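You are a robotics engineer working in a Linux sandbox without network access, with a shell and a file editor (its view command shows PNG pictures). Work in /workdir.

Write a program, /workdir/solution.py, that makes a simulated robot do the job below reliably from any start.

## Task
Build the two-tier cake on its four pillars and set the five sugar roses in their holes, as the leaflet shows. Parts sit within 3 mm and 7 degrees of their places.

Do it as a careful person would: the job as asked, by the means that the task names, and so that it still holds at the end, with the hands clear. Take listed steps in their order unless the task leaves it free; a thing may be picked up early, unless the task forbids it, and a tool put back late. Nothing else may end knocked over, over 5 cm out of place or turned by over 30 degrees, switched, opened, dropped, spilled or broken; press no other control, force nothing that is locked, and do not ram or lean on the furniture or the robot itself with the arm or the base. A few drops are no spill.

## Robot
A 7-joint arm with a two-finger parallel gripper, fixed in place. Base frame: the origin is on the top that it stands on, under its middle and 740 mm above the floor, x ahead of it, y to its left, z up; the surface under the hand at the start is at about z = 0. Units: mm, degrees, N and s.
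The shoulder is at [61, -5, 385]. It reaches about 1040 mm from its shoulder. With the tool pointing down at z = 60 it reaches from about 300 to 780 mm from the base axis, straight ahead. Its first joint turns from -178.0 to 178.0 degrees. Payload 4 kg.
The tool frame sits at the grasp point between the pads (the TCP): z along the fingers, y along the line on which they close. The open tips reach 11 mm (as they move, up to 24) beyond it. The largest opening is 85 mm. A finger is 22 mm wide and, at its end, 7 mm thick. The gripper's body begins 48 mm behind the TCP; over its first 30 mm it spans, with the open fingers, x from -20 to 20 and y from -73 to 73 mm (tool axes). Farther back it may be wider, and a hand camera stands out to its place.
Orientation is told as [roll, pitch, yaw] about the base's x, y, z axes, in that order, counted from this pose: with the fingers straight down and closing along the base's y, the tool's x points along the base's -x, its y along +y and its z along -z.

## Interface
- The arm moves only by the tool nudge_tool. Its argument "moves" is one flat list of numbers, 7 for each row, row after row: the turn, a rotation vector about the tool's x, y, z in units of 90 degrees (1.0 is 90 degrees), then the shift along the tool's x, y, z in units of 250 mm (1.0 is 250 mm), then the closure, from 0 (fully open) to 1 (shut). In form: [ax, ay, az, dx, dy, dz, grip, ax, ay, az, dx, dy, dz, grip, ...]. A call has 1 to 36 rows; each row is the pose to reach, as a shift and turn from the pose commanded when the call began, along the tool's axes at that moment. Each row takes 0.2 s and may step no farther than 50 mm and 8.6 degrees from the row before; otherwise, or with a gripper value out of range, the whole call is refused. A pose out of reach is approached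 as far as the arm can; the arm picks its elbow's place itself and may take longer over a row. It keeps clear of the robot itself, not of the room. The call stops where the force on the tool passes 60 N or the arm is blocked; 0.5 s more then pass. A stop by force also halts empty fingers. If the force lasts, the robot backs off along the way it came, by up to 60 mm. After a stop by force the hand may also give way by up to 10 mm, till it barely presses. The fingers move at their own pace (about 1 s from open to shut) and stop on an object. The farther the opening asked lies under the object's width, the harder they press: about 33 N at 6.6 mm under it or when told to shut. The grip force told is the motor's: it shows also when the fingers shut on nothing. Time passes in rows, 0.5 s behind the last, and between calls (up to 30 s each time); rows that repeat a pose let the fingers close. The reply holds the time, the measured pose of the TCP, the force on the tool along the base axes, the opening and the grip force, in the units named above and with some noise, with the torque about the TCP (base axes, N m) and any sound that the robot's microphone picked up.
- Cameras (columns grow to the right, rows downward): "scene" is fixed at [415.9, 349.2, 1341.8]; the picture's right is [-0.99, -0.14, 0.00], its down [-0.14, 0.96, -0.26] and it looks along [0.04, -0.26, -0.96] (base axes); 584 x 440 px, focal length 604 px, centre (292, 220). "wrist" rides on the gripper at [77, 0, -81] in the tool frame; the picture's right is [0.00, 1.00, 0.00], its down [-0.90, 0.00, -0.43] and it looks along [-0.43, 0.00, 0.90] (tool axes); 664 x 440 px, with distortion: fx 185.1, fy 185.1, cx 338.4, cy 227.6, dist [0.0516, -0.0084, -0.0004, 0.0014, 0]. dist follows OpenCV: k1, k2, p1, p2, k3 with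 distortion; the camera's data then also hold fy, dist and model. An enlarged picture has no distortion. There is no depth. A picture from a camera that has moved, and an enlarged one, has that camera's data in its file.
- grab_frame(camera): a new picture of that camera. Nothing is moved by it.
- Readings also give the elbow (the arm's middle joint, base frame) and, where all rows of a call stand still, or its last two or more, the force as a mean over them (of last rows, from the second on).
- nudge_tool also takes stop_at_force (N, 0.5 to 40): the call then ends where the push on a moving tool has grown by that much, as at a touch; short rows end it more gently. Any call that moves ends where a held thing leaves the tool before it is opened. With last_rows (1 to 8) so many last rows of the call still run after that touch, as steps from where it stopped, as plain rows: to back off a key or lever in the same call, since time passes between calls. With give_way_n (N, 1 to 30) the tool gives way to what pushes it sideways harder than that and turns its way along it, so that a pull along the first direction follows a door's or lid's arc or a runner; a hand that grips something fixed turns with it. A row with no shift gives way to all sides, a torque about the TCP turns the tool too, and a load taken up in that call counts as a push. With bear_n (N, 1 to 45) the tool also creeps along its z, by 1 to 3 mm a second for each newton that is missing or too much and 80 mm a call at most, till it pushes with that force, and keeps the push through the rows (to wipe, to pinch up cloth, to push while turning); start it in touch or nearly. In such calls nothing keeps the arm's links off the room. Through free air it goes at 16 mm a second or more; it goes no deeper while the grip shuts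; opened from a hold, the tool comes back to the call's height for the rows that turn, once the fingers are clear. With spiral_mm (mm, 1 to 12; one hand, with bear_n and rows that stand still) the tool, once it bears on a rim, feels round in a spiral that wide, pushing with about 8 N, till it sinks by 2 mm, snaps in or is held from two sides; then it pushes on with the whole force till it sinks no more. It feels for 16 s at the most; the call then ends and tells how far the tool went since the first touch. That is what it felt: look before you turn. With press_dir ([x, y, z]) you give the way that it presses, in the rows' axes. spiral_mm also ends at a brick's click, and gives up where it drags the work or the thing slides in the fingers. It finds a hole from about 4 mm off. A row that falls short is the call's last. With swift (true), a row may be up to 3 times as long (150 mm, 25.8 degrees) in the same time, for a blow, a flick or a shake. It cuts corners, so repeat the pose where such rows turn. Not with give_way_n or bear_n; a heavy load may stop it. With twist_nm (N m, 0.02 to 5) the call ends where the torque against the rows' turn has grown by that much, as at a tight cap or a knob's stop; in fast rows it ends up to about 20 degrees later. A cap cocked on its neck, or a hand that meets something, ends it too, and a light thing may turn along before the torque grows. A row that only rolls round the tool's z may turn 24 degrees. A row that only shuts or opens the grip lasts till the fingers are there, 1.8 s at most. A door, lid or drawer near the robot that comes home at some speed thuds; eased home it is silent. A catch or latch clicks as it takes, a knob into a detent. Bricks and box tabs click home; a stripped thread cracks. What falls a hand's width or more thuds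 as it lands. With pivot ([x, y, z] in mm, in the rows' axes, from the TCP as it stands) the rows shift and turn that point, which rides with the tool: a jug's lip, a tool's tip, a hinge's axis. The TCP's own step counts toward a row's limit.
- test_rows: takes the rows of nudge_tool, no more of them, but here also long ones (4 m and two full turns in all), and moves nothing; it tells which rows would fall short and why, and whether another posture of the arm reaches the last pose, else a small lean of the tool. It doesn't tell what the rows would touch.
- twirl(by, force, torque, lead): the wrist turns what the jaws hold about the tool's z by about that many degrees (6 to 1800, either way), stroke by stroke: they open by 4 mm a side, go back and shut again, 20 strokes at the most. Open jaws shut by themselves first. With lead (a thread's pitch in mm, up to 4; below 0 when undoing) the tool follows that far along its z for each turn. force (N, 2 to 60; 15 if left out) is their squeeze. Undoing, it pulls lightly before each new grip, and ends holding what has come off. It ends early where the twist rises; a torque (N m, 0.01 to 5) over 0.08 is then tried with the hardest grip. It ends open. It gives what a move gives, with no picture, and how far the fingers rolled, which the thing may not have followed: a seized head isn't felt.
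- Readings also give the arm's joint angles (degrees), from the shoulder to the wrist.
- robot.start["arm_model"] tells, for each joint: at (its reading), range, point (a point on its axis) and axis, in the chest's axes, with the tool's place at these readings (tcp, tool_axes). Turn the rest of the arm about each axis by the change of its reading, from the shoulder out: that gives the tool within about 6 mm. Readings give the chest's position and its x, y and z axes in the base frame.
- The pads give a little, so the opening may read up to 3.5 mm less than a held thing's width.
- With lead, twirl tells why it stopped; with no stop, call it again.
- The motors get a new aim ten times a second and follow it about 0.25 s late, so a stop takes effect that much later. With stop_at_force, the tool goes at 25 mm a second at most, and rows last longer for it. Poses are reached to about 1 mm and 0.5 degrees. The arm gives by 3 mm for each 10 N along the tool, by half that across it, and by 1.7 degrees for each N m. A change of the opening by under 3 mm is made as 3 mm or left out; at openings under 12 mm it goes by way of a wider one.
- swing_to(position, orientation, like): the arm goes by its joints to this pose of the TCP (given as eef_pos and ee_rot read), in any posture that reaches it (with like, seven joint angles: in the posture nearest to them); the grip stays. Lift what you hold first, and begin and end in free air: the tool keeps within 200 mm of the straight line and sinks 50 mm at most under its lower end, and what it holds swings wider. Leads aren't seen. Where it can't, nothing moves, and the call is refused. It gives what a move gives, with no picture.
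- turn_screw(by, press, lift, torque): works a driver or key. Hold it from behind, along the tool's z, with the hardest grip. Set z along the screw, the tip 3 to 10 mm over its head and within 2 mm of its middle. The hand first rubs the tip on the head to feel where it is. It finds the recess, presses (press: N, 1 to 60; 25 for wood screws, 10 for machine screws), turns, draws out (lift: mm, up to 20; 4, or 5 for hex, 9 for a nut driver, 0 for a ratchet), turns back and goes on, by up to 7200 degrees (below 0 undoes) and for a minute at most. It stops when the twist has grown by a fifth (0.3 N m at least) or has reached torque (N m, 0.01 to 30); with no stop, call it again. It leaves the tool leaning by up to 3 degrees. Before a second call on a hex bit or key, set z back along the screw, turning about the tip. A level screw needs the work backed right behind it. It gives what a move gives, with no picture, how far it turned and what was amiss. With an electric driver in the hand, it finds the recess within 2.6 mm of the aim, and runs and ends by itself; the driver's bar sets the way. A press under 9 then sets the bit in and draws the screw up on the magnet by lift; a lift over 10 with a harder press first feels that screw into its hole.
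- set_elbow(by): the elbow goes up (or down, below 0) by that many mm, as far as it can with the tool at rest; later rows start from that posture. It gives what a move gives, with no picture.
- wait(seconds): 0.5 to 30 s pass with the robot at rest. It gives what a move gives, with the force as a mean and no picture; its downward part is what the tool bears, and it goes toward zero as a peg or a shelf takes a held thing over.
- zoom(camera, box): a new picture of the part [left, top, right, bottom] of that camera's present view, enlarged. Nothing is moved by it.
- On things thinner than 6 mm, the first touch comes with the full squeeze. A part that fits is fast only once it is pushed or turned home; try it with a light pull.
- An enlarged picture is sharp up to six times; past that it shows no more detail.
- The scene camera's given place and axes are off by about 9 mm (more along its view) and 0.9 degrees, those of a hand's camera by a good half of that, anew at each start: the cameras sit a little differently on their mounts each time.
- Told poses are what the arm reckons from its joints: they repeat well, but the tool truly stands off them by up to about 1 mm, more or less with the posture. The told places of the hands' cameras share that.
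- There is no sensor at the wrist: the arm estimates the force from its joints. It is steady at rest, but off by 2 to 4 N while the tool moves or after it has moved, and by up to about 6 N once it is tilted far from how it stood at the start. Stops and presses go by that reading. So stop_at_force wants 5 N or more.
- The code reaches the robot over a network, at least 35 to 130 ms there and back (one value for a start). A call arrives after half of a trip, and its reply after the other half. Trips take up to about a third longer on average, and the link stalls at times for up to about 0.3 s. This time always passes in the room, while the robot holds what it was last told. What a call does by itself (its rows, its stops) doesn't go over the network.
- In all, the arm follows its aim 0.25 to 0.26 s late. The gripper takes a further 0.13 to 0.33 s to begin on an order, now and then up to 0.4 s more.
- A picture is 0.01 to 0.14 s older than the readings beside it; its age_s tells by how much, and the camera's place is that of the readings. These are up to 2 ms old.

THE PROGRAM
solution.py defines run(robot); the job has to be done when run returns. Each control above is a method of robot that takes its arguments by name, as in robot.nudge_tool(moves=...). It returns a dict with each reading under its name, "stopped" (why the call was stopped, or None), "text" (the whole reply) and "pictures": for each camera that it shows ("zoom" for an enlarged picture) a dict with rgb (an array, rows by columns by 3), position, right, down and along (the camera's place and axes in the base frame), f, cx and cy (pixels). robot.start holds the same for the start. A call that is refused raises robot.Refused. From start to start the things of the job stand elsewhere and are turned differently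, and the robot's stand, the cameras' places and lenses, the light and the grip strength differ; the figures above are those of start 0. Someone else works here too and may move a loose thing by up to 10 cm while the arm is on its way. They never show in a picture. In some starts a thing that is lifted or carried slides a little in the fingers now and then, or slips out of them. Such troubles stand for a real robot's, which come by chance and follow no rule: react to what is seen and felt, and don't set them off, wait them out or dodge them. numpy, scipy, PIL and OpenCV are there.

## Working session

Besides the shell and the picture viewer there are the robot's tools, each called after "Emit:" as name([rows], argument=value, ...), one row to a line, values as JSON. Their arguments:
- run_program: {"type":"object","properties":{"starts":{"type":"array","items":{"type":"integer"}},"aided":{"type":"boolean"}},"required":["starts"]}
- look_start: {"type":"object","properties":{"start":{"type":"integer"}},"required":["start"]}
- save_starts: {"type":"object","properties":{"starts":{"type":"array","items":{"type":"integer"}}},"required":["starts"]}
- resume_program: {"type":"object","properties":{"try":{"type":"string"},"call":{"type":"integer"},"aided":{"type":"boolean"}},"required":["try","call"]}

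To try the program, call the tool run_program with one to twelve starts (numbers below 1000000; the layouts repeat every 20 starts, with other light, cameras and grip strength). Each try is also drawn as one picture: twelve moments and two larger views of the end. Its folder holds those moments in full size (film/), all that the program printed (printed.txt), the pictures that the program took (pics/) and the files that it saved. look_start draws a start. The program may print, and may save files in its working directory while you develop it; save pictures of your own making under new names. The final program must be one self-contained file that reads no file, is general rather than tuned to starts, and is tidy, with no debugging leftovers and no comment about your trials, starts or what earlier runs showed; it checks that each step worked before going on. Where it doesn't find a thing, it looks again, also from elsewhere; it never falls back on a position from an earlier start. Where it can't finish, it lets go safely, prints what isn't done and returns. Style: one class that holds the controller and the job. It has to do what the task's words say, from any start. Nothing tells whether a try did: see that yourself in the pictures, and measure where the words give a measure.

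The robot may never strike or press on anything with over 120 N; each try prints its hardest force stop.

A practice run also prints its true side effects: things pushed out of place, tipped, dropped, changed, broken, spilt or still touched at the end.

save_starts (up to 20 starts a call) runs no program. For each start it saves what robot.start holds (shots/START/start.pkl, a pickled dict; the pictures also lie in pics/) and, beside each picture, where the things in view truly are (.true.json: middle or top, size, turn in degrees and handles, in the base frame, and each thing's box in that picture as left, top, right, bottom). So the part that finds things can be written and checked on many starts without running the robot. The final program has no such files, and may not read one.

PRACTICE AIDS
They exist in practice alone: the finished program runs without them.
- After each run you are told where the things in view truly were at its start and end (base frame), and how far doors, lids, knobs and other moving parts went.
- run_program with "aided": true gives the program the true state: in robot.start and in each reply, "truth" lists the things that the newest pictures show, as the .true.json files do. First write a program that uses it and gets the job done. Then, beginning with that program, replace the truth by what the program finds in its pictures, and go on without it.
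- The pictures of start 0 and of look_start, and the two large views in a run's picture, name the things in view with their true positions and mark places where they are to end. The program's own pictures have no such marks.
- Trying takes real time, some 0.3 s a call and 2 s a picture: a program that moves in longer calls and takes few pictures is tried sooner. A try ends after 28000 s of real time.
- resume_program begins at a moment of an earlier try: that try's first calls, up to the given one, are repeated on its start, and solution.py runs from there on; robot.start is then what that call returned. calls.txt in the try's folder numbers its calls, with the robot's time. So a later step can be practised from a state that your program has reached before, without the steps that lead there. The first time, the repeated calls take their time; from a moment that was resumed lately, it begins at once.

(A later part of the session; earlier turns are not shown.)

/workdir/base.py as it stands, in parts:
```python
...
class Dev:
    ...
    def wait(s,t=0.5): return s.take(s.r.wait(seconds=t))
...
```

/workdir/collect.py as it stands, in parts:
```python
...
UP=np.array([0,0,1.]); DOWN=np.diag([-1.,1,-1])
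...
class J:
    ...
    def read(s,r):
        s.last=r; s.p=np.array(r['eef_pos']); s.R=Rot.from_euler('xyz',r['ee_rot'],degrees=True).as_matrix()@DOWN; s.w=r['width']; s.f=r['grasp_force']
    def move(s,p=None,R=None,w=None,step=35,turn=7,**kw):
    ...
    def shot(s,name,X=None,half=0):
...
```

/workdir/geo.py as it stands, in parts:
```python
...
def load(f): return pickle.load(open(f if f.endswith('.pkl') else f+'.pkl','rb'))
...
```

View /workdir/start0/pics/000_scene.png

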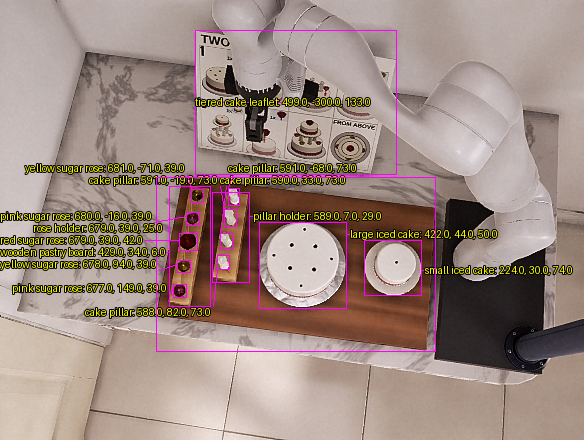

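```bash
cd /workdir; sed -n 240,295p runs/013_start0/calls.txt | cut -c1-60 | tr '\n' ';'; python3 - <<'E'
import pickle,glob,numpy as np
for n in ['58_spre','59_sheld','60_sover','61_sset']:
    d=pickle.load(open('runs/013_start0/%s.pkl'%n,'rb'))
    print(n,d['p'],d['w'])
    for t in d['truth']:
        if 'cake' in t['name'] and 'leaf' not in t['name']: print('   ',{k:v for k,v in t.items() if k not in('box',)})
E
```

```text
240 304.7 s nudge_tool;241 306.3 s nudge_tool;242 307.4 s wait;243 307.4 s zoom;244 309.0 s nudge_tool;245 311.6 s nudge_tool;246 313.1 s nudge_tool;247 314.2 s wait;248 314.3 s zoom;249 317.7 s nudge_tool;250 319.8 s nudge_tool;251 323.0 s nudge_tool;252 324.1 s wait;253 324.2 s zoom;254 327.6 s nudge_tool;255 328.7 s wait;256 328.7 s zoom;257 330.3 s nudge_tool;258 331.5 s nudge_tool;259 334.5 s nudge_tool;260 335.6 s wait;261 335.6 s zoom;262 336.6 s nudge_tool;263 338.4 s nudge_tool;264 339.5 s nudge_tool;265 342.7 s nudge_tool;266 343.8 s wait;267 343.9 s zoom;268 345.3 s nudge_tool;269 346.4 s wait;270 346.4 s zoom;271 348.6 s nudge_tool;272 350.2 s nudge_tool;273 351.8 s nudge_tool;274 352.9 s wait;275 352.9 s zoom;276 354.9 s nudge_tool;277 358.1 s nudge_tool;278 359.2 s wait;279 359.2 s zoom;280 360.8 s nudge_tool;281 361.9 s wait;282 362.0 s zoom;283 364.0 s nudge_tool;284 365.1 s nudge_tool;285 366.7 s nudge_tool;286 367.8 s wait;287 367.9 s zoom;288 368.7 s nudge_tool;58_spre [224.5  29.9 134.7] 84.7
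    {'name': 'large iced cake', 'centre': [422.0, 44.0, 50.0], 'size': [196.0, 196.0, 75.0], 'yaw': 95.0, 'tilt': 0, 'foot_top_z': [12.0, 87.0]}
    {'name': 'cake pillar', 'centre': [394.0, 67.0, 92.0], 'size': [20.0, 20.0, 110.0], 'yaw': 50.0, 'tilt': 0, 'foot_top_z': [37.0, 147.0]}
    {'name': 'cake pillar', 'centre': [398.0, 16.0, 92.0], 'size': [20.0, 20.0, 110.0], 'yaw': 140.0, 'tilt': 0, 'foot_top_z': [37.0, 147.0]}
    {'name': 'cake pillar', 'centre': [445.0, 72.0, 92.0], 'size': [20.0, 20.0, 110.0], 'yaw': 140.0, 'tilt': 0, 'foot_top_z': [37.0, 147.0]}
    {'name': 'cake pillar', 'centre': [449.0, 21.0, 92.0], 'size': [20.0, 20.0, 110.0], 'yaw': 50.0, 'tilt': 0, 'foot_top_z': [37.0, 147.0]}
    {'name': 'small iced cake', 'centre': [224.0, 30.0, 74.0], 'size': [124.0, 124.0, 60.0], 'yaw': -179.0, 'tilt': 0, 'foot_top_z': [44.0, 104.0]}
59_sheld [223.8  30.3 204.8] 69.6
    {'name': 'large iced cake', 'centre': [422.0, 44.0, 50.0], 'size': [196.0, 196.0, 75.0], 'yaw': 95.0, 'tilt': 0, 'foot_top_z': [12.0, 87.0]}
    {'name': 'cake pillar', 'centre': [394.0, 67.0, 92.0], 'size': [20.0, 20.0, 110.0], 'yaw': 50.0, 'tilt': 0, 'foot_top_z': [37.0, 147.0]}
    {'name': 'cake pillar', 'centre': [398.0, 16.0, 92.0], 'size': [20.0, 20.0, 110.0], 'yaw': 140.0, 'tilt': 0, 'foot_top_z': [37.0, 147.0]}
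    {'name': 'cake pillar', 'centre': [445.0, 72.0, 92.0], 'size': [20.0, 20.0, 110.0], 'yaw': 140.0, 'tilt': 0, 'foot_top_z': [37.0, 147.0]}
    {'name': 'cake pillar', 'centre': [449.0, 21.0, 92.0], 'size': [20.0, 20.0, 110.0], 'yaw': 50.0, 'tilt': 0, 'foot_top_z': [37.0, 147.0]}
    {'name': 'small iced cake', 'centre': [223.0, 30.0, 195.0], 'size': [124.0, 124.0, 60.0], 'yaw': -178.0, 'tilt': 0, 'foot_top_z': [165.0, 226.0]}
60_sover [422.1  44.1 204.9] 69.6
    {'name': 'large iced cake', 'centre': [422.0, 44.0, 50.0], 'size': [196.0, 196.0, 75.0], 'yaw': 95.0, 'tilt': 0, 'foot_top_z': [12.0, 87.0]}
    {'name': 'cake pillar', 'centre': [394.0, 67.0, 92.0], 'size': [20.0, 20.0, 110.0], 'yaw': 50.0, 'tilt': 0, 'foot_top_z': [37.0, 147.0]}
    {'name': 'cake pillar', 'centre': [398.0, 16.0, 92.0], 'size': [20.0, 20.0, 110.0], 'yaw': 140.0, 'tilt': 0, 'foot_top_z': [37.0, 147.0]}
    {'name': 'cake pillar', 'centre': [445.0, 72.0, 92.0], 'size': [20.0, 20.0, 110.0], 'yaw': 140.0, 'tilt': 0, 'foot_top_z': [37.0, 147.0]}
    {'name': 'cake pillar', 'centre': [449.0, 21.0, 92.0], 'size': [20.0, 20.0, 110.0], 'yaw': 50.0, 'tilt': 0, 'foot_top_z': [37.0, 147.0]}
    {'name': 'small iced cake', 'centre': [422.0, 44.0, 195.0], 'size': [124.0, 124.0, 60.0], 'yaw': -175.0, 'tilt': 0, 'foot_top_z': [164.0, 226.0]}
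61_sset [421.6  44.2 241.3] 85.2
    {'name': 'large iced cake', 'centre': [421.0, 44.0, 50.0], 'size': [196.0, 196.0, 75.0], 'yaw': 95.0, 'tilt': 0, 'foot_top_z': [12.0, 87.0]}
    {'name': 'cake pillar', 'centre': [393.0, 68.0, 92.0], 'size': [20.0, 20.0, 110.0], 'yaw': 50.0, 'tilt': 0, 'foot_top_z': [37.0, 147.0]}
    {'name': 'cake pillar', 'centre': [398.0, 16.0, 92.0], 'size': [20.0, 20.0, 110.0], 'yaw': -160.0, 'tilt': 1, 'foot_top_z': [37.0, 147.0]}
    {'name': 'cake pillar', 'centre': [444.0, 71.0, 92.0], 'size': [20.0, 20.0, 110.0], 'yaw': 140.0, 'tilt': 1, 'foot_top_z': [37.0, 147.0]}
    {'name': 'cake pillar', 'centre': [449.0, 21.0, 92.0], 'size': [20.0, 20.0, 110.0], 'yaw': -10.0, 'tilt': 0, 'foot_top_z': [37.0, 147.0]}
    {'name': 'small iced cake', 'centre': [420.0, 60.0, 168.0], 'size': [124.0, 124.0, 60.0], 'yaw': 152.0, 'tilt': 2, 'foot_top_z': [135.0, 201.0]}
```

```bash
cd /workdir; cat > e8.py <<'E'
class X(J):
    def __init__(s,robot):
        s.r=robot; s.read(robot.wait(seconds=0.5)); s.aim=(s.p,s.R); s.errs=[]; s.grip=1-69/85.2
    def tr(s,tag):
        t=s.r.grab_frame(camera='wrist')['truth']; c=[x for x in t if 'small' in x['name']][0]; l=[x for x in t if 'large' in x['name']][0]
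        print(tag,s.p,s.w,s.f,s.last['contact_force'],'|',c['centre'],c['yaw'],c['tilt'],c['size'],'|',l['centre'],[(x['yaw'],x['tilt']) for x in t if x['name']=='cake pillar'])
        return np.array(c['centre'])
    def run(s):
        c=s.tr('start'); off=s.p-c
        s.move(np.array([422,44,177])+off,step=4); s.tr('low')
        s.move(w=85.2); s.tr('open'); s.read(s.r.wait(seconds=1)); s.tr('wait')
        for i in range(4):
            s.move(s.aim[0]+UP*12,step=4); s.tr('up')
def run(robot): X(robot).run()
E
(grep -v '^def run' collect.py; cat e8.py) > solution.py
```

```text
(no output)
```

Emit:
resume_program(try="013_start0", call=256, aided=true)

```text
start 0: the program ran to its end; ended at 340 s after 16 calls; force stops 0; side effects: none; picture: runs/014_start0/film.png
truly, at the start (base frame, mm): large iced cake middle [422.0, 44.0, 50.0], turned 95.0 degrees; cake pillar middle [588.0, 82.0, 73.0], turned -179.0 degrees; cake pillar middle [590.0, 33.0, 73.0], turned -179.0 degrees; cake pillar middle [591.0, -19.0, 73.0], turned -179.0 degrees; cake pillar middle [591.0, -68.0, 73.0], turned -179.0 degrees; pink sugar rose middle [677.0, 149.0, 39.0], turned -179.0 degrees; pink sugar rose middle [680.0, -16.0, 39.0], turned -179.0 degrees; yellow sugar rose middle [678.0, 94.0, 39.0], turned -179.0 degrees; yellow sugar rose middle [681.0, -71.0, 39.0], turned -179.0 degrees; small iced cake middle [224.0, 30.0, 74.0], turned -179.0 degrees; red sugar rose middle [679.0, 39.0, 42.0], turned -179.0 degrees; tiered cake leaflet middle [499.0, -300.0, 133.0], turned 179.0 degrees; pillar holder middle [589.0, 7.0, 29.0], turned -179.0 degrees; wooden pastry board middle [429.0, 34.0, 6.0], turned -179.0 degrees; rose holder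 middle [679.0, 39.0, 25.0], turned -179.0 degrees
truly, at the end (base frame, mm): large iced cake middle [422.0, 44.0, 50.0], turned 95.0 degrees; cake pillar middle [446.0, 71.0, 92.0], turned 169.0 degrees; cake pillar middle [450.0, 21.0, 92.0], turned 50.0 degrees; pink sugar rose middle [361.0, 39.0, 88.0], turned 96.0 degrees; pink sugar rose middle [483.0, 50.0, 88.0], turned 95.0 degrees; yellow sugar rose middle [417.0, 105.0, 88.0], turned -176.0 degrees; yellow sugar rose middle [427.0, -17.0, 88.0], turned 4.0 degrees; small iced cake middle [422.0, 43.0, 169.0], turned -177.0 degrees; red sugar rose middle [679.0, 39.0, 42.0], turned -179.0 degrees; wooden pastry board middle [429.0, 34.0, 6.0], turned -179.0 degrees; pillar holder middle [590.0, 7.0, 29.0], turned -179.0 degrees; beech riser middle [224.0, 30.0, 28.0], turned -179.0 degrees; rose holder middle [679.0, 39.0, 25.0], turned -179.0 degrees; tiered cake leaflet middle [499.0, -300.0, 133.0], turned 179.0 degrees
start [422.3  44.2 204.6] 69.6 3.6 [-1.1, -0.2, -2.0] | [422.0, 44.0, 195.0] -175.0 0 [124.0, 124.0, 60.0] | [422.0, 44.0, 50.0] [(50.0, 0), (140.0, 0), (140.0, 0), (50.0, 0)]
low [421.5  44.9 186.6] 69.6 4.3 [-0.4, -0.5, 0.0] | [421.0, 44.0, 177.0] -175.0 0 [124.0, 124.0, 60.0] | [422.0, 44.0, 50.0] [(50.0, 0), (140.0, 0), (140.0, 0), (50.0, 0)]
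open [422.1  45.2 186.9] 85.2 0.0 [0.1, -0.4, 2.2] | [417.0, 44.0, 177.0] 178.0 5 [124.0, 124.0, 60.0] | [422.0, 44.0, 49.0] [(49.0, 0), (140.0, 1), (140.0, 1), (44.0, 0)]
wait [422.   45.1 186.8] 85.2 0.5 [0.1, -0.7, 2.0] | [418.0, 43.0, 177.0] 179.0 5 [124.0, 124.0, 60.0] | [422.0, 44.0, 50.0] [(49.0, 0), (140.0, 2), (140.0, 0), (44.0, 0)]
up [422.2  44.7 198.8] 85.2 1.3 [-0.4, -0.3, 2.2] | [421.0, 43.0, 170.0] -176.0 2 [124.0, 124.0, 60.0] | [422.0, 44.0, 50.0] [(47.0, 1), (170.0, 0), (174.0, 0), (46.0, 1)]
up [421.9  44.2 210.4] 85.2 0.1 [0.8, -0.4, -0.5] | [422.0, 43.0, 169.0] -177.0 0 [124.0, 124.0, 60.0] | [422.0, 44.0, 50.0] [(45.0, 0), (170.0, 0), (169.0, 0), (50.0, 0)]
up [421.7  44.4 222.2] 85.2 0.1 [-0.3, -0.3, 1.3] | [422.0, 43.0, 169.0] -177.0 0 [124.0, 124.0, 60.0] | [422.0, 44.0, 50.0] [(45.0, 0), (170.0, 0), (169.0, 0), (50.0, 0)]
up [421.7  44.5 234.6] 85.2 0.0 [0.9, -1.1, -0.8] | [422.0, 43.0, 169.0] -177.0 0 [124.0, 124.0, 60.0] | [422.0, 44.0, 50.0] [(45.0, 0), (170.0, 0), (169.0, 0), (50.0, 0)]
```

```bash
cd /workdir; cat > e8.py <<'E'
class X(J):
    def __init__(s,robot):
        s.r=robot; s.read(robot.wait(seconds=0.5)); s.aim=(s.p,s.R); s.errs=[]; s.grip=1-69/85.2
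    def tr(s,tag):
        t=s.r.grab_frame(camera='wrist')['truth']; c=[x for x in t if 'small' in x['name']][0]; l=[x for x in t if 'large' in x['name']][0]
        print(tag,s.p,s.w,s.f,s.last['contact_force'],'|',c['centre'],c['yaw'],c['tilt'],'|',l['centre'],[(x['yaw'],x['tilt']) for x in t if x['name']=='cake pillar'])
        return np.array(c['centre'])
    def run(s):
        c=s.tr('start'); off=s.p-c
        s.move(np.array([422,44,177])+off,step=4); s.tr('low')
        for w in [72.5,76,79.2,82.3,85.2]:
            s.move(w=w); s.tr('open'); s.shot('o',s.p,75)
        for i in range(2):
            s.move(s.aim[0]+UP*12,step=4); s.tr('up')
X.shot=lambda s,*a:None
def run(robot): X(robot).run()
E
(grep -v '^def run' collect.py; cat e8.py) > solution.py
```

```text
(no output)
```

Emit:
resume_program(try="013_start0", call=256, aided=true)

```text
start 0: the program ran to its end; ended at 341 s after 18 calls; force stops 0; side effects: tier upper is still touched; picture: runs/015_start0/film.png
truly, at the start (base frame, mm): large iced cake middle [422.0, 44.0, 50.0], turned 95.0 degrees; cake pillar middle [588.0, 82.0, 73.0], turned -179.0 degrees; cake pillar middle [590.0, 33.0, 73.0], turned -179.0 degrees; cake pillar middle [591.0, -19.0, 73.0], turned -179.0 degrees; cake pillar middle [591.0, -68.0, 73.0], turned -179.0 degrees; pink sugar rose middle [677.0, 149.0, 39.0], turned -179.0 degrees; pink sugar rose middle [680.0, -16.0, 39.0], turned -179.0 degrees; yellow sugar rose middle [678.0, 94.0, 39.0], turned -179.0 degrees; yellow sugar rose middle [681.0, -71.0, 39.0], turned -179.0 degrees; small iced cake middle [224.0, 30.0, 74.0], turned -179.0 degrees; red sugar rose middle [679.0, 39.0, 42.0], turned -179.0 degrees; tiered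 cake leaflet middle [499.0, -300.0, 133.0], turned 179.0 degrees; pillar holder middle [589.0, 7.0, 29.0], turned -179.0 degrees; wooden pastry board middle [429.0, 34.0, 6.0], turned -179.0 degrees; rose holder middle [679.0, 39.0, 25.0], turned -179.0 degrees
truly, at the end (base frame, mm): large iced cake middle [422.0, 44.0, 50.0], turned 95.0 degrees; cake pillar middle [445.0, 71.0, 92.0], turned 139.0 degrees; cake pillar middle [449.0, 21.0, 92.0], turned 63.0 degrees; pink sugar rose middle [360.0, 39.0, 88.0], turned 95.0 degrees; pink sugar rose middle [483.0, 50.0, 88.0], turned 95.0 degrees; yellow sugar rose middle [416.0, 106.0, 88.0], turned -175.0 degrees; yellow sugar rose middle [427.0, -17.0, 88.0], turned 5.0 degrees; small iced cake middle [423.0, 44.0, 169.0], turned -174.0 degrees; red sugar rose middle [679.0, 39.0, 42.0], turned -179.0 degrees; wooden pastry board middle [429.0, 34.0, 6.0], turned -179.0 degrees; pillar holder middle [590.0, 7.0, 29.0], turned -179.0 degrees; beech riser middle [224.0, 30.0, 28.0], turned -179.0 degrees; rose holder middle [679.0, 39.0, 25.0], turned -179.0 degrees; tiered cake leaflet middle [499.0, -300.0, 133.0], turned 179.0 degrees
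start [422.2  44.  204.9] 69.6 3.8 [-1.1, 0.0, -2.1] | [422.0, 44.0, 195.0] -175.0 0 | [422.0, 44.0, 50.0] [(140.0, 0), (50.0, 0)]
low [421.5  45.1 186.7] 69.6 4.4 [-0.6, -0.2, -0.2] | [421.0, 44.0, 177.0] -175.0 0 | [422.0, 44.0, 50.0] [(140.0, 0), (50.0, 0)]
open [422.1  44.8 186.6] 73.7 2.9 [0.4, -1.1, 0.9] | [420.0, 44.0, 177.0] -179.0 1 | [422.0, 44.0, 50.0] [(140.0, 0), (49.0, 0)]
open [421.7  44.6 185.1] 76.3 0.8 [-1.2, -0.9, 2.0] | [422.0, 45.0, 170.0] -175.0 2 | [422.0, 44.0, 50.0] [(139.0, 0), (62.0, 2)]
open [422.1  44.6 186.7] 82.8 1.6 [-0.4, 0.5, 3.6] | [422.0, 44.0, 169.0] -176.0 0 | [422.0, 44.0, 50.0] [(139.0, 0), (63.0, 0)]
open [422.2  44.5 186.1] 83.3 0.4 [-0.7, 0.0, 0.7] | [422.0, 44.0, 169.0] -176.0 0 | [422.0, 44.0, 50.0] [(139.0, 0), (63.0, 0)]
open [422.2  44.5 186.1] 82.8 0.3 [-0.9, 0.0, 0.7] | [422.0, 44.0, 169.0] -176.0 0 | [422.0, 44.0, 50.0] [(139.0, 0), (63.0, 0)]
up [421.9  44.7 198.7] 82.8 0.2 [-0.3, -1.8, 0.4] | [423.0, 45.0, 169.0] -175.0 0 | [422.0, 44.0, 50.0] [(139.0, 0), (63.0, 0)]
up [421.4  44.4 210.1] 82.8 0.1 [-0.4, -0.1, -1.2] | [423.0, 44.0, 169.0] -174.0 0 | [422.0, 44.0, 50.0] [(139.0, 0), (63.0, 0)]
```

```bash
cd /workdir; cat > e8.py <<'E'
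import os
V=[((1,-1.2,0),'A'),((-1,1.2,2),'A'),((0,0,-3),'A'),((1,-1.2,0),'B'),((-1,1.2,2),'B'),((0,0,-3),'B')]
class X(J):
    def __init__(s,robot):
        s.r=robot; s.read(robot.wait(seconds=0.5)); s.aim=(s.p,s.R); s.errs=[]; s.grip=1-69/85.2
    def tr(s,tag):
        t=s.r.grab_frame(camera='wrist')['truth']; c=[x for x in t if 'small' in x['name']][0]
        print(tag,s.p,s.w,s.f,s.last['contact_force'][2],'|',c['centre'],c['yaw'],c['tilt'])
        return np.array(c['centre'])
    def run(s):
        i=max(int(d[:3]) for d in os.listdir('/workdir/runs'))-16
        (dx,dy,da),k=V[i]; print(i,V[i])
        R=Rot.from_euler('z',da,degrees=True).as_matrix()@s.R
        s.move(np.array([422+dx,44+dy,192]),R,step=4); s.move(np.array([422+dx,44+dy,186.7]),R,step=4); s.tr('low')
        if k=='A':
            for w in [73,77,85.2]: s.move(w=w); s.tr('open')
        else:
            s.move(w=73); s.tr('open'); s.move(s.aim[0]-UP*5,step=2); s.tr('down'); s.move(s.aim[0]-UP*3,w=77,step=1); s.tr('open'); s.move(w=85.2); s.tr('open')
        s.move(s.aim[0]+UP*50,step=4); s.tr('up')
def run(robot): X(robot).run()
E
(grep -v '^def run' collect.py; cat e8.py) > solution.py
```

```text
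(no output)
```

Emit:
resume_program(try="013_start0", call=256, aided=true)

```text
start 0: the program ran to its end; ended at 340 s after 12 calls; force stops 0; side effects: none; picture: runs/016_start0/film.png
truly, at the start (base frame, mm): large iced cake middle [422.0, 44.0, 50.0], turned 95.0 degrees; cake pillar middle [588.0, 82.0, 73.0], turned -179.0 degrees; cake pillar middle [590.0, 33.0, 73.0], turned -179.0 degrees; cake pillar middle [591.0, -19.0, 73.0], turned -179.0 degrees; cake pillar middle [591.0, -68.0, 73.0], turned -179.0 degrees; pink sugar rose middle [677.0, 149.0, 39.0], turned -179.0 degrees; pink sugar rose middle [680.0, -16.0, 39.0], turned -179.0 degrees; yellow sugar rose middle [678.0, 94.0, 39.0], turned -179.0 degrees; yellow sugar rose middle [681.0, -71.0, 39.0], turned -179.0 degrees; small iced cake middle [224.0, 30.0, 74.0], turned -179.0 degrees; red sugar rose middle [679.0, 39.0, 42.0], turned -179.0 degrees; tiered cake leaflet middle [499.0, -300.0, 133.0], turned 179.0 degrees; pillar holder middle [589.0, 7.0, 29.0], turned -179.0 degrees; wooden pastry board middle [429.0, 34.0, 6.0], turned -179.0 degrees; rose holder middle [679.0, 39.0, 25.0], turned -179.0 degrees
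truly, at the end (base frame, mm): large iced cake middle [421.0, 45.0, 50.0], turned 95.0 degrees; cake pillar middle [444.0, 73.0, 92.0], turned 138.0 degrees; cake pillar middle [449.0, 21.0, 92.0], turned 47.0 degrees; pink sugar rose middle [360.0, 40.0, 88.0], turned 95.0 degrees; pink sugar rose middle [483.0, 50.0, 88.0], turned 95.0 degrees; yellow sugar rose middle [416.0, 106.0, 88.0], turned -175.0 degrees; yellow sugar rose middle [427.0, -16.0, 88.0], turned 5.0 degrees; small iced cake middle [428.0, 41.0, 169.0], turned -160.0 degrees; red sugar rose middle [679.0, 39.0, 42.0], turned -179.0 degrees; wooden pastry board middle [429.0, 34.0, 6.0], turned -179.0 degrees; pillar holder middle [590.0, 7.0, 29.0], turned -179.0 degrees; beech riser middle [224.0, 30.0, 28.0], turned -179.0 degrees; rose holder middle [679.0, 39.0, 25.0], turned -179.0 degrees; tiered cake leaflet middle [499.0, -300.0, 133.0], turned 179.0 degrees
0 ((1, -1.2, 0), 'A')
low [423.  43. 187.] 69.6 4.0 -0.5 | [423.0, 43.0, 177.0] -175.0 0
open [422.7  43.3 187. ] 69.1 17.6 2.5 | [421.0, 43.0, 175.0] -175.0 4
open [422.7  42.8 185.7] 77.3 0.5 1.9 | [425.0, 43.0, 169.0] -159.0 1
open [422.9  42.8 187. ] 85.2 0.2 1.6 | [427.0, 42.0, 169.0] -160.0 0
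up [423.1  43.2 236.9] 85.2 0.0 1.1 | [428.0, 41.0, 169.0] -160.0 0
```

```bash
cd /workdir; cat > e8.py <<'E'
import os
V=[(1,-1.2,0,4),(-1,1.2,2,4),(0,0,-3,4),(1.5,1.5,0,4),(1,-1.2,0,8),(-1,1.2,2,8),(0,0,-3,8),(1.5,1.5,0,8)]
class X(J):
    def __init__(s,robot):
        s.r=robot; s.read(robot.wait(seconds=0.5)); s.aim=(s.p,s.R); s.errs=[]; s.grip=1-69/85.2
    def tr(s,tag):
        t=s.r.grab_frame(camera='wrist')['truth']; c=[x for x in t if 'small' in x['name']][0]
        print(tag,s.p,s.w,s.f,s.last['contact_force'][2],'|',c['centre'],c['yaw'],c['tilt'])
        return np.array(c['centre'])
    def run(s):
        i=max(int(d[:3]) for d in os.listdir('/workdir/runs'))-17
        dx,dy,da,h=V[i]; print(i,V[i])
        R=Rot.from_euler('z',da,degrees=True).as_matrix()@s.R
        s.move(np.array([422+dx,44+dy,192+h]),R,step=4); s.move(np.array([422+dx,44+dy,186.7+h]),R,step=4); s.tr('low')
        s.move(w=85.2); s.tr('open')
        s.move(s.aim[0]+UP*50,step=4); s.tr('up')
def run(robot): X(robot).run()
E
(grep -v '^def run' collect.py; cat e8.py) > solution.py
```

```text
(no output)
```

Emit:
resume_program(try="013_start0", call=256, aided=true)

```text
start 0: the program ran to its end; ended at 337 s after 8 calls; force stops 0; side effects: none; picture: runs/017_start0/film.png
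truly, at the start (base frame, mm): large iced cake middle [422.0, 44.0, 50.0], turned 95.0 degrees; cake pillar middle [588.0, 82.0, 73.0], turned -179.0 degrees; cake pillar middle [590.0, 33.0, 73.0], turned -179.0 degrees; cake pillar middle [591.0, -19.0, 73.0], turned -179.0 degrees; cake pillar middle [591.0, -68.0, 73.0], turned -179.0 degrees; pink sugar rose middle [677.0, 149.0, 39.0], turned -179.0 degrees; pink sugar rose middle [680.0, -16.0, 39.0], turned -179.0 degrees; yellow sugar rose middle [678.0, 94.0, 39.0], turned -179.0 degrees; yellow sugar rose middle [681.0, -71.0, 39.0], turned -179.0 degrees; small iced cake middle [224.0, 30.0, 74.0], turned -179.0 degrees; red sugar rose middle [679.0, 39.0, 42.0], turned -179.0 degrees; tiered cake leaflet middle [499.0, -300.0, 133.0], turned 179.0 degrees; pillar holder middle [589.0, 7.0, 29.0], turned -179.0 degrees; wooden pastry board middle [429.0, 34.0, 6.0], turned -179.0 degrees; rose holder middle [679.0, 39.0, 25.0], turned -179.0 degrees
truly, at the end (base frame, mm): large iced cake middle [422.0, 45.0, 50.0], turned 95.0 degrees; cake pillar middle [445.0, 73.0, 92.0], turned 139.0 degrees; cake pillar middle [449.0, 21.0, 92.0], turned 79.0 degrees; pink sugar rose middle [484.0, 50.0, 88.0], turned 95.0 degrees; yellow sugar rose middle [417.0, 106.0, 88.0], turned -175.0 degrees; yellow sugar rose middle [427.0, -16.0, 88.0], turned 5.0 degrees; small iced cake middle [413.0, 40.0, 169.0], turned 167.0 degrees; red sugar rose middle [679.0, 39.0, 42.0], turned -179.0 degrees; wooden pastry board middle [429.0, 34.0, 6.0], turned -179.0 degrees; pillar holder middle [590.0, 7.0, 29.0], turned -179.0 degrees; beech riser middle [224.0, 30.0, 28.0], turned -179.0 degrees; rose holder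 middle [679.0, 39.0, 25.0], turned -179.0 degrees; tiered cake leaflet middle [499.0, -300.0, 133.0], turned 179.0 degrees
0 (1, -1.2, 0, 4)
low [422.5  42.9 190.4] 69.6 3.9 -1.5 | [422.0, 43.0, 181.0] -175.0 0
open [422.6  43.2 190.6] 85.2 0.1 1.4 | [413.0, 40.0, 169.0] 166.0 1
up [423.3  43.  240.4] 85.2 0.1 1.0 | [413.0, 40.0, 169.0] 167.0 1
```

Emit:
resume_program(try="013_start0", call=256, aided=true)

```text
start 0: the program ran to its end; ended at 337 s after 8 calls; force stops 0; side effects: none; picture: runs/018_start0/film.png
truly, at the start (base frame, mm): large iced cake middle [422.0, 44.0, 50.0], turned 95.0 degrees; cake pillar middle [588.0, 82.0, 73.0], turned -179.0 degrees; cake pillar middle [590.0, 33.0, 73.0], turned -179.0 degrees; cake pillar middle [591.0, -19.0, 73.0], turned -179.0 degrees; cake pillar middle [591.0, -68.0, 73.0], turned -179.0 degrees; pink sugar rose middle [677.0, 149.0, 39.0], turned -179.0 degrees; pink sugar rose middle [680.0, -16.0, 39.0], turned -179.0 degrees; yellow sugar rose middle [678.0, 94.0, 39.0], turned -179.0 degrees; yellow sugar rose middle [681.0, -71.0, 39.0], turned -179.0 degrees; small iced cake middle [224.0, 30.0, 74.0], turned -179.0 degrees; red sugar rose middle [679.0, 39.0, 42.0], turned -179.0 degrees; tiered cake leaflet middle [499.0, -300.0, 133.0], turned 179.0 degrees; pillar holder middle [589.0, 7.0, 29.0], turned -179.0 degrees; wooden pastry board middle [429.0, 34.0, 6.0], turned -179.0 degrees; rose holder middle [679.0, 39.0, 25.0], turned -179.0 degrees
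truly, at the end (base frame, mm): large iced cake middle [421.0, 45.0, 50.0], turned 95.0 degrees; cake pillar middle [444.0, 72.0, 92.0], turned 142.0 degrees; cake pillar middle [448.0, 21.0, 92.0], turned 49.0 degrees; pink sugar rose middle [360.0, 39.0, 88.0], turned 95.0 degrees; pink sugar rose middle [482.0, 50.0, 88.0], turned 96.0 degrees; yellow sugar rose middle [415.0, 106.0, 88.0], turned -174.0 degrees; yellow sugar rose middle [427.0, -16.0, 88.0], turned 5.0 degrees; small iced cake middle [420.0, 44.0, 169.0], turned -174.0 degrees; red sugar rose middle [679.0, 39.0, 42.0], turned -179.0 degrees; wooden pastry board middle [429.0, 34.0, 6.0], turned -179.0 degrees; pillar holder middle [590.0, 7.0, 29.0], turned -179.0 degrees; beech riser middle [224.0, 30.0, 28.0], turned -179.0 degrees; rose holder middle [679.0, 39.0, 25.0], turned -179.0 degrees; tiered cake leaflet middle [499.0, -300.0, 133.0], turned 179.0 degrees
1 (-1, 1.2, 2, 4)
low [420.5  45.6 190.2] 69.6 3.3 -1.5 | [420.0, 45.0, 181.0] -173.0 0
open [420.9  45.6 190.5] 85.2 0.1 -1.0 | [422.0, 44.0, 171.0] -175.0 1
up [421.   45.4 240.7] 85.2 0.1 1.2 | [420.0, 44.0, 169.0] -174.0 0
```

Emit:
resume_program(try="013_start0", call=256, aided=true)

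```text
start 0: the program ran to its end; ended at 337 s after 8 calls; force stops 0; side effects: none; picture: runs/019_start0/film.png
truly, at the start (base frame, mm): large iced cake middle [422.0, 44.0, 50.0], turned 95.0 degrees; cake pillar middle [588.0, 82.0, 73.0], turned -179.0 degrees; cake pillar middle [590.0, 33.0, 73.0], turned -179.0 degrees; cake pillar middle [591.0, -19.0, 73.0], turned -179.0 degrees; cake pillar middle [591.0, -68.0, 73.0], turned -179.0 degrees; pink sugar rose middle [677.0, 149.0, 39.0], turned -179.0 degrees; pink sugar rose middle [680.0, -16.0, 39.0], turned -179.0 degrees; yellow sugar rose middle [678.0, 94.0, 39.0], turned -179.0 degrees; yellow sugar rose middle [681.0, -71.0, 39.0], turned -179.0 degrees; small iced cake middle [224.0, 30.0, 74.0], turned -179.0 degrees; red sugar rose middle [679.0, 39.0, 42.0], turned -179.0 degrees; tiered cake leaflet middle [499.0, -300.0, 133.0], turned 179.0 degrees; pillar holder middle [589.0, 7.0, 29.0], turned -179.0 degrees; wooden pastry board middle [429.0, 34.0, 6.0], turned -179.0 degrees; rose holder middle [679.0, 39.0, 25.0], turned -179.0 degrees
truly, at the end (base frame, mm): large iced cake middle [421.0, 44.0, 50.0], turned 95.0 degrees; cake pillar middle [445.0, 72.0, 92.0], turned 167.0 degrees; cake pillar middle [449.0, 21.0, 92.0], turned 47.0 degrees; pink sugar rose middle [360.0, 40.0, 88.0], turned 95.0 degrees; pink sugar rose middle [482.0, 49.0, 88.0], turned 95.0 degrees; yellow sugar rose middle [416.0, 105.0, 88.0], turned -175.0 degrees; yellow sugar rose middle [426.0, -17.0, 88.0], turned 6.0 degrees; small iced cake middle [422.0, 44.0, 169.0], turned -174.0 degrees; red sugar rose middle [679.0, 39.0, 42.0], turned -179.0 degrees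; wooden pastry board middle [429.0, 34.0, 6.0], turned -179.0 degrees; pillar holder middle [590.0, 7.0, 29.0], turned -179.0 degrees; beech riser middle [224.0, 30.0, 28.0], turned -179.0 degrees; rose holder middle [679.0, 39.0, 25.0], turned -179.0 degrees; tiered cake leaflet middle [499.0, -300.0, 133.0], turned 179.0 degrees
2 (0, 0, -3, 4)
low [421.7  44.3 190.4] 69.6 4.0 -1.5 | [421.0, 44.0, 181.0] -178.0 0
open [422.1  43.9 190.5] 85.2 0.0 0.7 | [422.0, 45.0, 170.0] -174.0 1
up [422.1  44.5 241.4] 85.2 0.0 0.9 | [422.0, 44.0, 169.0] -174.0 0
```

Emit:
resume_program(try="013_start0", call=256, aided=true)

```text
start 0: the program ran to its end; ended at 338 s after 8 calls; force stops 0; side effects: none; picture: runs/020_start0/film.png
truly, at the start (base frame, mm): large iced cake middle [422.0, 44.0, 50.0], turned 95.0 degrees; cake pillar middle [588.0, 82.0, 73.0], turned -179.0 degrees; cake pillar middle [590.0, 33.0, 73.0], turned -179.0 degrees; cake pillar middle [591.0, -19.0, 73.0], turned -179.0 degrees; cake pillar middle [591.0, -68.0, 73.0], turned -179.0 degrees; pink sugar rose middle [677.0, 149.0, 39.0], turned -179.0 degrees; pink sugar rose middle [680.0, -16.0, 39.0], turned -179.0 degrees; yellow sugar rose middle [678.0, 94.0, 39.0], turned -179.0 degrees; yellow sugar rose middle [681.0, -71.0, 39.0], turned -179.0 degrees; small iced cake middle [224.0, 30.0, 74.0], turned -179.0 degrees; red sugar rose middle [679.0, 39.0, 42.0], turned -179.0 degrees; tiered cake leaflet middle [499.0, -300.0, 133.0], turned 179.0 degrees; pillar holder middle [589.0, 7.0, 29.0], turned -179.0 degrees; wooden pastry board middle [429.0, 34.0, 6.0], turned -179.0 degrees; rose holder middle [679.0, 39.0, 25.0], turned -179.0 degrees
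truly, at the end (base frame, mm): large iced cake middle [422.0, 44.0, 50.0], turned 95.0 degrees; cake pillar middle [394.0, 68.0, 92.0], turned 21.0 degrees; cake pillar middle [398.0, 16.0, 92.0], turned 137.0 degrees; cake pillar middle [446.0, 72.0, 92.0], turned 170.0 degrees; cake pillar middle [449.0, 20.0, 92.0], turned 50.0 degrees; pink sugar rose middle [361.0, 38.0, 88.0], turned 87.0 degrees; pink sugar rose middle [484.0, 49.0, 88.0], turned 95.0 degrees; yellow sugar rose middle [417.0, 105.0, 88.0], turned -175.0 degrees; yellow sugar rose middle [427.0, -17.0, 88.0], turned 5.0 degrees; small iced cake middle [303.0, -169.0, 50.0], turned -178.0 degrees; red sugar rose middle [679.0, 39.0, 42.0], turned -179.0 degrees; wooden pastry board middle [429.0, 34.0, 6.0], turned -179.0 degrees; pillar holder middle [590.0, 7.0, 29.0], turned -179.0 degrees; beech riser middle [171.0, 56.0, 28.0], turned -165.0 degrees; rose holder middle [679.0, 39.0, 25.0], turned -179.0 degrees; tiered cake leaflet middle [500.0, -306.0, 133.0], turned -179.0 degrees
3 (1.5, 1.5, 0, 4)
low [422.8  45.9 190.7] 69.6 3.9 -1.0 | [423.0, 46.0, 181.0] -175.0 0
open [423.3  46.  191.1] 85.2 0.1 1.0 | [285.0, -20.0, 63.0] 3.0 110
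up [423.5  46.  241.2] 85.2 0.1 1.7 | [303.0, -169.0, 50.0] -178.0 113
```

```bash
cd /workdir; for i in 4 5 6 7; do echo "--- e$i"; cat e$i.py; done | cut -c1-260; for r in runs/00[6-9]* runs/01[0-2]*; do echo $r; tail -n 14 $r/printed.txt | cut -c1-170; done | head -120
```

```text
--- e4
def run(robot):
    d=Dev(robot)
    C=np.array([281.6,-46.6,0]); L=np.array([488,-68.3,0.]); Z=np.array([0,0,1.])
    az=92; sg=-1
    R,u=side(az,20,sg)
    d.move([400,120,250],down(180),grip=1-16/85.2); d.show('a')
    d.move(C+150*u+Z*150,R); d.show('b')
    def at(rim,R,dz=10): return rim-R[:,2]*dz
    rim=C+62*u+Z*57.6
    d.move(at(rim+30*u+Z*20,R),R); d.fine(at(rim+30*u,R),R,1,step=5,stop_at_force=8); d.show('c'); d.scene('a0',d.p,75); d.look('a1',rim,60)
    d.move(at(rim,R),R,step=5,stop_at_force=8); d.show('in'); d.look('a2',rim,60); d.tr('small')
    R2,_=side(az,8.5,sg)
    rim2=C+59.2*u+Z*(56+14+5.5)
    d.move(at(rim2,R2),R2,step=3,astep=2); d.brief('raise'); d.look('a3',rim,60); d.tr('small')
    d.move(grip=1); d.brief('grip'); d.tr('small')
    R3,_=side(az,0,sg)
    d.move(at(rim2+Z*30,R3),R3,step=4,astep=1.2); d.brief('lift'); d.tr('small'); d.wait(); d.brief('w')
    d.move(at(C+62*u+Z*200,R3),R3,step=10); d.show('up'); d.tr('small'); d.look('a4',d.p-52*u,70)
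    d.move(at(L+62*u+Z*200,R3),R3,step=15); d.show('over'); d.tr('small')
    d.move(at(L+62*u+Z*165,R3),R3,step=10); d.show('over'); d.tr('small'); d.look('a5',d.p-52*u,70); d.scene('a6',d.p,75)
--- e5
def run(robot):
    d=Dev(robot)
    C=np.array([281.6,-46.6,0]); L=np.array([488,-68.3,0.]); Z=np.array([0,0,1.])
    R=down(182,-20)
    d.move([400,-47,250],R,grip=0); d.show('a')
    d.move(C+Z*150,R); d.fine(C+Z*128,R,1); d.show('b'); d.look('a0',C+Z*90,70)
    d.move(C+Z*82,R,step=4,stop_at_force=6); d.show('in'); d.look('a1',C+Z*90,70); d.tr('small')
    d.wait(); d.brief('w')
    for w in [82,78.9,75.8,72.7,69.6]:
        d.move(grip=1-w/85.2); d.brief('grip'); d.wait(); d.brief('w'); d.wait(); d.brief('w')
        if d.last['grasp_force']>3.5: break
    d.tr('small')
    d.move(C+Z*100,R,step=4); d.brief('lift'); d.wait(); d.brief('w'); d.tr('small'); d.look('a2',C+Z*90,70)
    d.move(C+Z*200,R,step=10); d.brief('lift'); d.tr('small'); d.scene('a3',d.p)
    d.move(L+Z*200,R,step=15); d.brief('over'); d.tr('small');d.look('a4',L+Z*170,70)
    d.move(L+Z*(82+93),R,step=3,stop_at_force=6); d.brief('down'); d.tr('small')
    d.move(grip=0); d.brief('open'); d.tr('small')
    d.move(L+Z*240,R,step=5); d.brief('up'); d.tr('small'); d.scene('a5',L+Z*150)
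--- e6
def run(robot):
    d=Dev(robot); Z=np.array([0,0,1.])
    d.swing([400,-47,300],down(180))
    R=down(182,-20)
    def go(p,**kw):
        for i in range(6):
            d.move(p,R,**kw)
            if not d.last['stopped']: break
            print('     stop',d.last['stopped'][:50],d.last['width'],d.last['grasp_force'])
    def wf(tag,n=2):
        o=[(d.last['width'],d.last['grasp_force'],d.last['contact_force'][2])]
        for i in range(n): d.wait(); o.append((d.last['width'],d.last['grasp_force'],d.last['contact_force'][2]))
        print(tag,o)
    for w in [78,74,70,66,62]:
        d.move([300,-47,160],R,grip=0); d.tr('small')
        c=d.things('small')[0]; C=np.array([*c['centre'][:2],0])+[-0.4,0.4,0]
        if c['tilt']>5: break
        d.fine(C+Z*125,R,1)
        d.move(C+Z*82,R,step=4,stop_at_force=6); d.brief('in')
        d.move(grip=1-w/85.2); wf('grip %d'%w,3); d.tr('small')
        go(C+Z*130,step=5); wf('lift'); d.tr('small'); d.look('h%d'%w,C+Z*140,70)
        go(C+Z*130+[60,60,0],step=10); go(C+Z*130,step=10); wf('moved'); d.tr('small')
        z=d.things('small')[0]['centre'][2]
        go(d.p-Z*(z-74),step=4); d.move(grip=0); wf('open',1); d.tr('small')
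        go(C+Z*130,step=5); d.look('o%d'%w,C+Z*90,70)
--- e7
def run(robot):
    d=Dev(robot); Z=np.array([0,0,1.])
    C=np.array([281.6,-46.6,0]); L=np.array([488,-68.3,0.])
    R=down(182,-20)
    def go(p,**kw):
        for i in range(6):
            d.move(p,R,**kw)
            if not d.last['stopped']: break
            print('     stop',d.last['stopped'][:50],d.last['width'],d.last['grasp_force'])
    def wf(tag,n=1):
        o=[(d.last['width'],d.last['grasp_force'],d.last['contact_force'][2])]
        for i in range(n): d.wait(); o.append((d.last['width'],d.last['grasp_force'],d.last['contact_force'][2]))
        print(tag,d.last['eef_pos'],o)
    d.move([400,-47,250],R,grip=0)
    d.move(C+Z*150,R); d.fine(C+Z*128,R,1); d.look('a0',C+Z*90,70)
    d.move(C+Z*82,R,step=4,stop_at_force=6); d.brief('in')
    d.move(grip=1-68.5/85.2); wf('grip',2); d.tr('small')
    go(C+Z*200,step=10); wf('lift'); d.tr('small'); d.look('a1',C+Z*190,70)
    go(L+Z*200,step=15); wf('over'); d.tr('small')
    for z in [188,185,182,179,176]:
        go(L+Z*z,step=3); wf('z%d'%z,0); d.tr('small')
        if z==185: d.scene('a2',L+Z*150,50); d.look('a3',L+Z*150,70)
    d.move(grip=0); wf('open'); d.tr('small')
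    go(L+Z*221,step=5); d.tr('small'); d.look('a4',L+Z*183,70); d.scene('a5',L+Z*150)
runs/006_start7
swing t 7.1 [469.7, -69.4, 299.6] [-0.2, 0.1, -179.9] F [1.0, 1.9, 0.2] T [-0.4, 0.28, 0.11] w 85.3 0.1 J [-10.9, 20.9, -1.3, 101.5, 0.2, 57.5, 9.7] None []
a t 10.3 [329.7, 131.0, 250.1] [0.0, -0.5, -89.9] F [-0.7, -0.9, -0.3] T [0.28, 0.0, 0.27] w 85.3 0.1 J [3.4, 14.9, -27.1, 125.1, 10.6, 42.3, 52.5] None []
v t 12.2 [300.1, 60.2, 149.8] [0.0, -39.6, -90.0] F [0.8, 1.4, 1.8] T [0.32, 0.04, 0.43] w 85.3 0.2 J [39.9, 43.2, -9.4, 124.7, 40.4, 53.2, 5.0] None []
v t 13.7 [299.9, 50.0, 109.5] [-0.4, -60.3, -90.1] F [1.0, -0.6, 2.1] T [0.77, 0.18, 0.39] w 85.3 0.2 J [49.1, 63.2, -4.7, 112.3, 38.6, 66.5, -0.3] None []
b t 22.2 [329.8, 150.1, 249.6] [0.2, 19.8, 90.2] F [0.4, -0.2, -0.8] T [0.13, 0.2, 0.09] w 85.3 0.0 J [58.6, 22.9, 20.4, 115.9, 9.0, 55.5, -134.7] None []
v t 23.7 [289.4, 69.5, 131.2] [0.1, 20.3, 89.7] F [0.2, 0.5, 0.6] T [0.17, 0.09, 0.3] w 85.3 0.0 J [53.7, 35.7, 22.0, 136.6, 10.7, 21.9, -134.9] None []
v t 25.4 [290.6, 70.2, 129.4] [-0.6, 44.8, 90.1] F [0.2, 1.3, 1.4] T [0.33, 0.15, 0.28] w 85.3 0.0 J [70.9, 52.0, 27.0, 122.6, 12.2, 43.7, -148.0] None []
v t 26.8 [290.2, 50.1, 130.0] [0.9, 64.8, 90.5] F [-1.2, -0.6, 1.6] T [0.83, -0.06, 0.77] w 85.3 0.1 J [74.7, 66.9, 28.1, 112.4, 12.2, 59.4, -150.9] None []
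runs/007_start7
    [([550.0, -66.0, 88.0], 0, -178.0), ([425.0, -70.0, 85.0], 0, -178.0), ([485.0, -7.0, 85.0], 0, -88.0), ([741.0, -139.0, 39.0], 0, -178.0), ([736.0, -30.0, 42.0], 0, 
open 151.5 [485.2, -6.3, 109.4] [-0.1, 0.0, -88.1] F [-1.7, 1.4, 2.2] w 38.3 0.2 None
    [([550.0, -66.0, 88.0], 0, -178.0), ([425.0, -70.0, 88.0], 0, -178.0), ([485.0, -7.0, 88.0], 0, -88.0), ([741.0, -139.0, 39.0], 0, -178.0), ([736.0, -30.0, 42.0], 0, 
  fine [[-0.5, 0.1, -0.2], [0.5, 0.1, 0.4, -0.1, -0.0, 0.1], [0.3, 0.1, 0.1, -0.1, -0.0, 0.1]]
pre 160.7 [740.5, -138.5, 63.4] [-0.2, 0.1, -178.4] F [-0.5, -0.3, -0.9] w 46.4 0.1 None
grip 162.2 [740.0, -139.0, 63.5] [-0.1, 0.1, -178.3] F [-0.5, -0.1, -0.1] w 26.4 30.8 None
lift 164.4 [741.6, -138.8, 200.3] [-0.1, -0.3, -177.9] F [-0.3, 0.2, -1.8] w 26.4 30.7 None
    [([550.0, -66.0, 88.0], 0, -178.0), ([425.0, -70.0, 88.0], 0, -178.0), ([485.0, -7.0, 88.0], 0, -88.0), ([742.0, -139.0, 175.0], 0, -177.0), ([736.0, -30.0, 42.0], 0,
  fine [[0.3, -0.6, -0.2], [0.5, -0.5, -0.4, 0.1, 0.1, 0.1], [0.1, 0.2, 1.1, -0.3, -0.3, 0.1]]
over 170.3 [490.3, -130.1, 138.1] [-0.3, 0.3, 92.1] F [-1.4, -0.4, 0.7] w 26.4 30.6 None
ins 173.3 [489.7, -130.2, 107.8] [0.0, 0.0, 91.5] F [-2.2, -2.5, 12.7] w 26.4 30.2 None
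    [([550.0, -67.0, 84.0], 0, -178.0), ([426.0, -71.0, 84.0], 0, -178.0), ([485.0, -8.0, 84.0], 0, -88.0), ([490.0, -131.0, 84.0], 0, 92.0), ([736.0, -30.0, 42.0], 0, -1
open 175.5 [489.4, -130.0, 107.9] [0.0, -0.1, 91.6] F [-1.4, -1.7, 2.4] w 38.3 0.2 None
    [([550.0, -67.0, 88.0], 0, -178.0), ([426.0, -71.0, 88.0], 0, -178.0), ([485.0, -8.0, 88.0], 0, -88.0), ([490.0, -131.0, 88.0], 0, 92.0), ([736.0, -30.0, 42.0], 0, -1
runs/008_start7
    [([282.0, -47.0, 74.0], 0, -178.0)]
raise 193.8 [279.8, 23.0, 77.2] [81.6, 0.0, -178.1] F [1.4, 1.0, 0.6] w 15.7 0.4 None
    [([283.0, -53.0, 78.0], 8, -178.0)]
grip 196.1 [279.2, 22.4, 77.7] [81.2, 0.0, -178.1] F [1.6, 0.3, 1.6] w 2.9 26.4 None
    [([282.0, -56.0, 79.0], 14, -178.0)]
lift 198.3 [279.4, 22.9, 105.6] [90.5, -0.1, -178.1] F [-0.8, 0.2, -3.7] w 2.9 26.1 None
    [([282.0, -54.0, 119.0], 5, -178.0)]
w 199.4 [279.4, 22.8, 105.8] [90.4, -0.2, -178.1] F [-0.8, 0.1, -3.7] w 2.9 25.3 None
up t 202.7 [278.4, 25.8, 199.4] [90.0, -0.2, -178.0] F [0.0, -2.0, -2.8] T [1.01, 0.25, 0.68] w 2.9 26.4 J [67.3, 72.8, 12.3, 109.2, 28.0, 83.0, -80.2] None []
    [([282.0, -51.0, 212.0], 6, -178.0)]
over t 206.2 [486.1, 3.4, 200.4] [89.9, 0.4, -177.7] F [-1.7, 1.1, -1.1] T [1.2, 0.12, 0.89] w 2.9 26.3 J [50.5, 76.8, 22.7, 84.8, 42.8, 88.0, -61.4] None []
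    [([490.0, -75.0, 208.0], 11, -178.0)]
over t 207.7 [485.7, 4.4, 164.5] [89.9, 0.0, -178.1] F [-0.5, 1.5, -1.1] T [1.3, 0.22, 0.66] w 2.9 26.2 J [49.4, 81.2, 21.0, 81.1, 42.1, 88.6, -62.6] None []
    [([489.0, -74.0, 171.0], 12, -178.0)]
runs/009_start7
    [([282.0, -47.0, 74.0], 0, -178.0)]
lift 193.7 [280.8, -46.6, 90.0] [-0.3, -20.1, -177.8] F [0.9, 1.5, -0.9] w 82.4 1.1 stopped in row 3: the held thing left the tool; the commanded pose is now the measured
w 194.8 [280.8, -46.6, 90.2] [-0.3, -20.1, -177.8] F [0.4, 2.0, -0.3] w 82.4 0.2 None
    [([282.0, -47.0, 74.0], 0, -178.0)]
lift 197.7 [281.5, -46.8, 199.9] [-0.3, -20.0, -177.8] F [-0.6, 1.5, -3.4] w 82.1 0.0 None
    [([284.0, -48.0, 74.0], 0, -175.0)]
over 201.2 [487.7, -68.1, 200.2] [0.1, -19.8, -178.0] F [-1.3, 1.7, -0.2] w 82.1 0.2 None
    [([284.0, -48.0, 74.0], 0, -175.0)]
down 203.5 [488.0, -68.6, 176.8] [0.4, -20.2, -178.1] F [-1.1, 0.0, 2.1] w 82.1 0.0 None
    [([284.0, -48.0, 74.0], 0, -175.0)]
open 204.8 [488.0, -68.5, 176.9] [0.4, -20.1, -178.1] F [-1.2, 0.1, 2.1] w 85.3 0.0 None
    [([284.0, -48.0, 74.0], 0, -175.0)]
up 208.1 [488.2, -68.7, 240.6] [-0.1, -20.0, -178.3] F [-2.3, 2.5, -1.7] w 85.3 0.1 None
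    [([284.0, -48.0, 74.0], 0, -175.0)]
runs/010_start7
    [([282.0, -47.0, 74.0], 0, -178.0)]
lift 207.4 [281.2, -46.1, 100.3] [-0.1, -19.7, -177.9] F [-3.7, 1.3, -4.3] w 73.1 1.9 None
w 208.5 [281.1, -46.1, 100.0] [-0.1, -19.8, -177.9] F [-3.8, 1.3, -4.3] w 73.1 1.9 None
    [([282.0, -46.0, 91.0], 0, -178.0)]
lift 209.7 [280.9, -46.2, 105.4] [-0.1, -19.8, -177.9] F [-2.3, 1.2, -3.8] w 73.1 1.8 stopped in row 1: the held thing left the tool; the commanded pose is now the measur
    [([281.0, -46.0, 97.0], 0, -178.0)]
over 213.6 [488.0, -68.0, 200.8] [-0.2, -19.8, -177.9] F [-3.9, -2.0, -6.5] w 73.9 5.5 None
    [([471.0, -69.0, 183.0], 87, -106.0)]
down 215.0 [487.8, -68.5, 198.4] [0.2, -19.8, -177.9] F [-2.9, -0.7, 4.4] w 73.9 4.0 stopped in row 4: the force on the tool changed by as much as was asked; the commande
    [([455.0, -69.0, 178.0], 74, -143.0)]
open 216.3 [488.2, -68.3, 198.4] [0.1, -19.8, -178.0] F [-2.7, -0.7, 0.3] w 84.7 0.1 None
    [([316.0, -74.0, 57.0], 154, -15.0)]
up 218.7 [488.3, -68.5, 239.8] [0.1, -19.8, -178.0] F [-0.8, 2.1, -0.1] w 84.7 0.0 None
    [([317.0, -72.0, 57.0], 154, -15.0)]
runs/011_start7
    [([280.0, -47.0, 120.0], 0, 171.0)]
open [(85.3, 0.0, 1.0), (85.3, 0.1, 1.1)]
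    [([280.0, -47.0, 74.0], 0, 172.0)]
    [([280.0, -47.0, 74.0], 0, 172.0)]
  fine [[-0.5, 0.1, -0.1], [-0.6, 0.1, 0.1, 0.2, 0.0, -0.1]]
in 125.9 [279.8, -46.7, 81.7] [-0.2, -20.1, -178.0] F [-0.6, -0.4, 1.2] w 85.3 0.0 None
grip 62 [(66.1, 11.4, 4.5), (64.1, 9.7, 3.7), (64.1, 9.5, 4.2), (64.1, 9.5, 5.9)]
    [([280.0, -47.0, 74.0], 0, 172.0)]
lift [(63.5, 7.6, -4.7), (63.5, 7.1, -4.7), (63.5, 7.3, -4.7)]
    [([278.0, -46.0, 119.0], 0, 172.0)]
moved [(63.5, 7.1, -4.0), (63.5, 7.6, -4.1), (63.5, 7.4, -4.1)]
    [([280.0, -47.0, 120.0], 1, 172.0)]
open [(85.3, 0.1, 0.3), (85.3, 0.1, 0.2)]
    [([280.0, -47.0, 74.0], 0, 173.0)]
runs/012_start7
    [([487.0, -69.0, 191.0], 0, -178.0)]
z188 [487.6, -67.4, 187.3] [(69.6, 4.9, -1.9)]
    [([487.0, -68.0, 178.0], 0, -178.0)]
z185 [488.2, -68.9, 186.3] [(69.9, 5.0, 0.7)]
    [([487.0, -69.0, 177.0], 0, -178.0)]
z182 [488.5, -68.7, 184.6] [(70.5, 6.5, 6.7)]
    [([487.0, -69.0, 177.0], 0, -178.0)]
z179 [487.9, -69.4, 177.6] [(71.6, 10.4, 4.1)]
    [([485.0, -69.0, 173.0], 5, -179.0)]
z176 [487.7, -68.0, 175.6] [(69.9, 6.1, 2.0)]
    [([489.0, -68.0, 173.0], 1, -178.0)]
open [487.4, -67.9, 177.0] [(85.3, 0.1, -0.5), (85.3, 0.5, -0.5)]
    [([488.0, -69.0, 169.0], 0, -178.0)]
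    [([488.0, -68.0, 169.0], 0, -178.0)]
```

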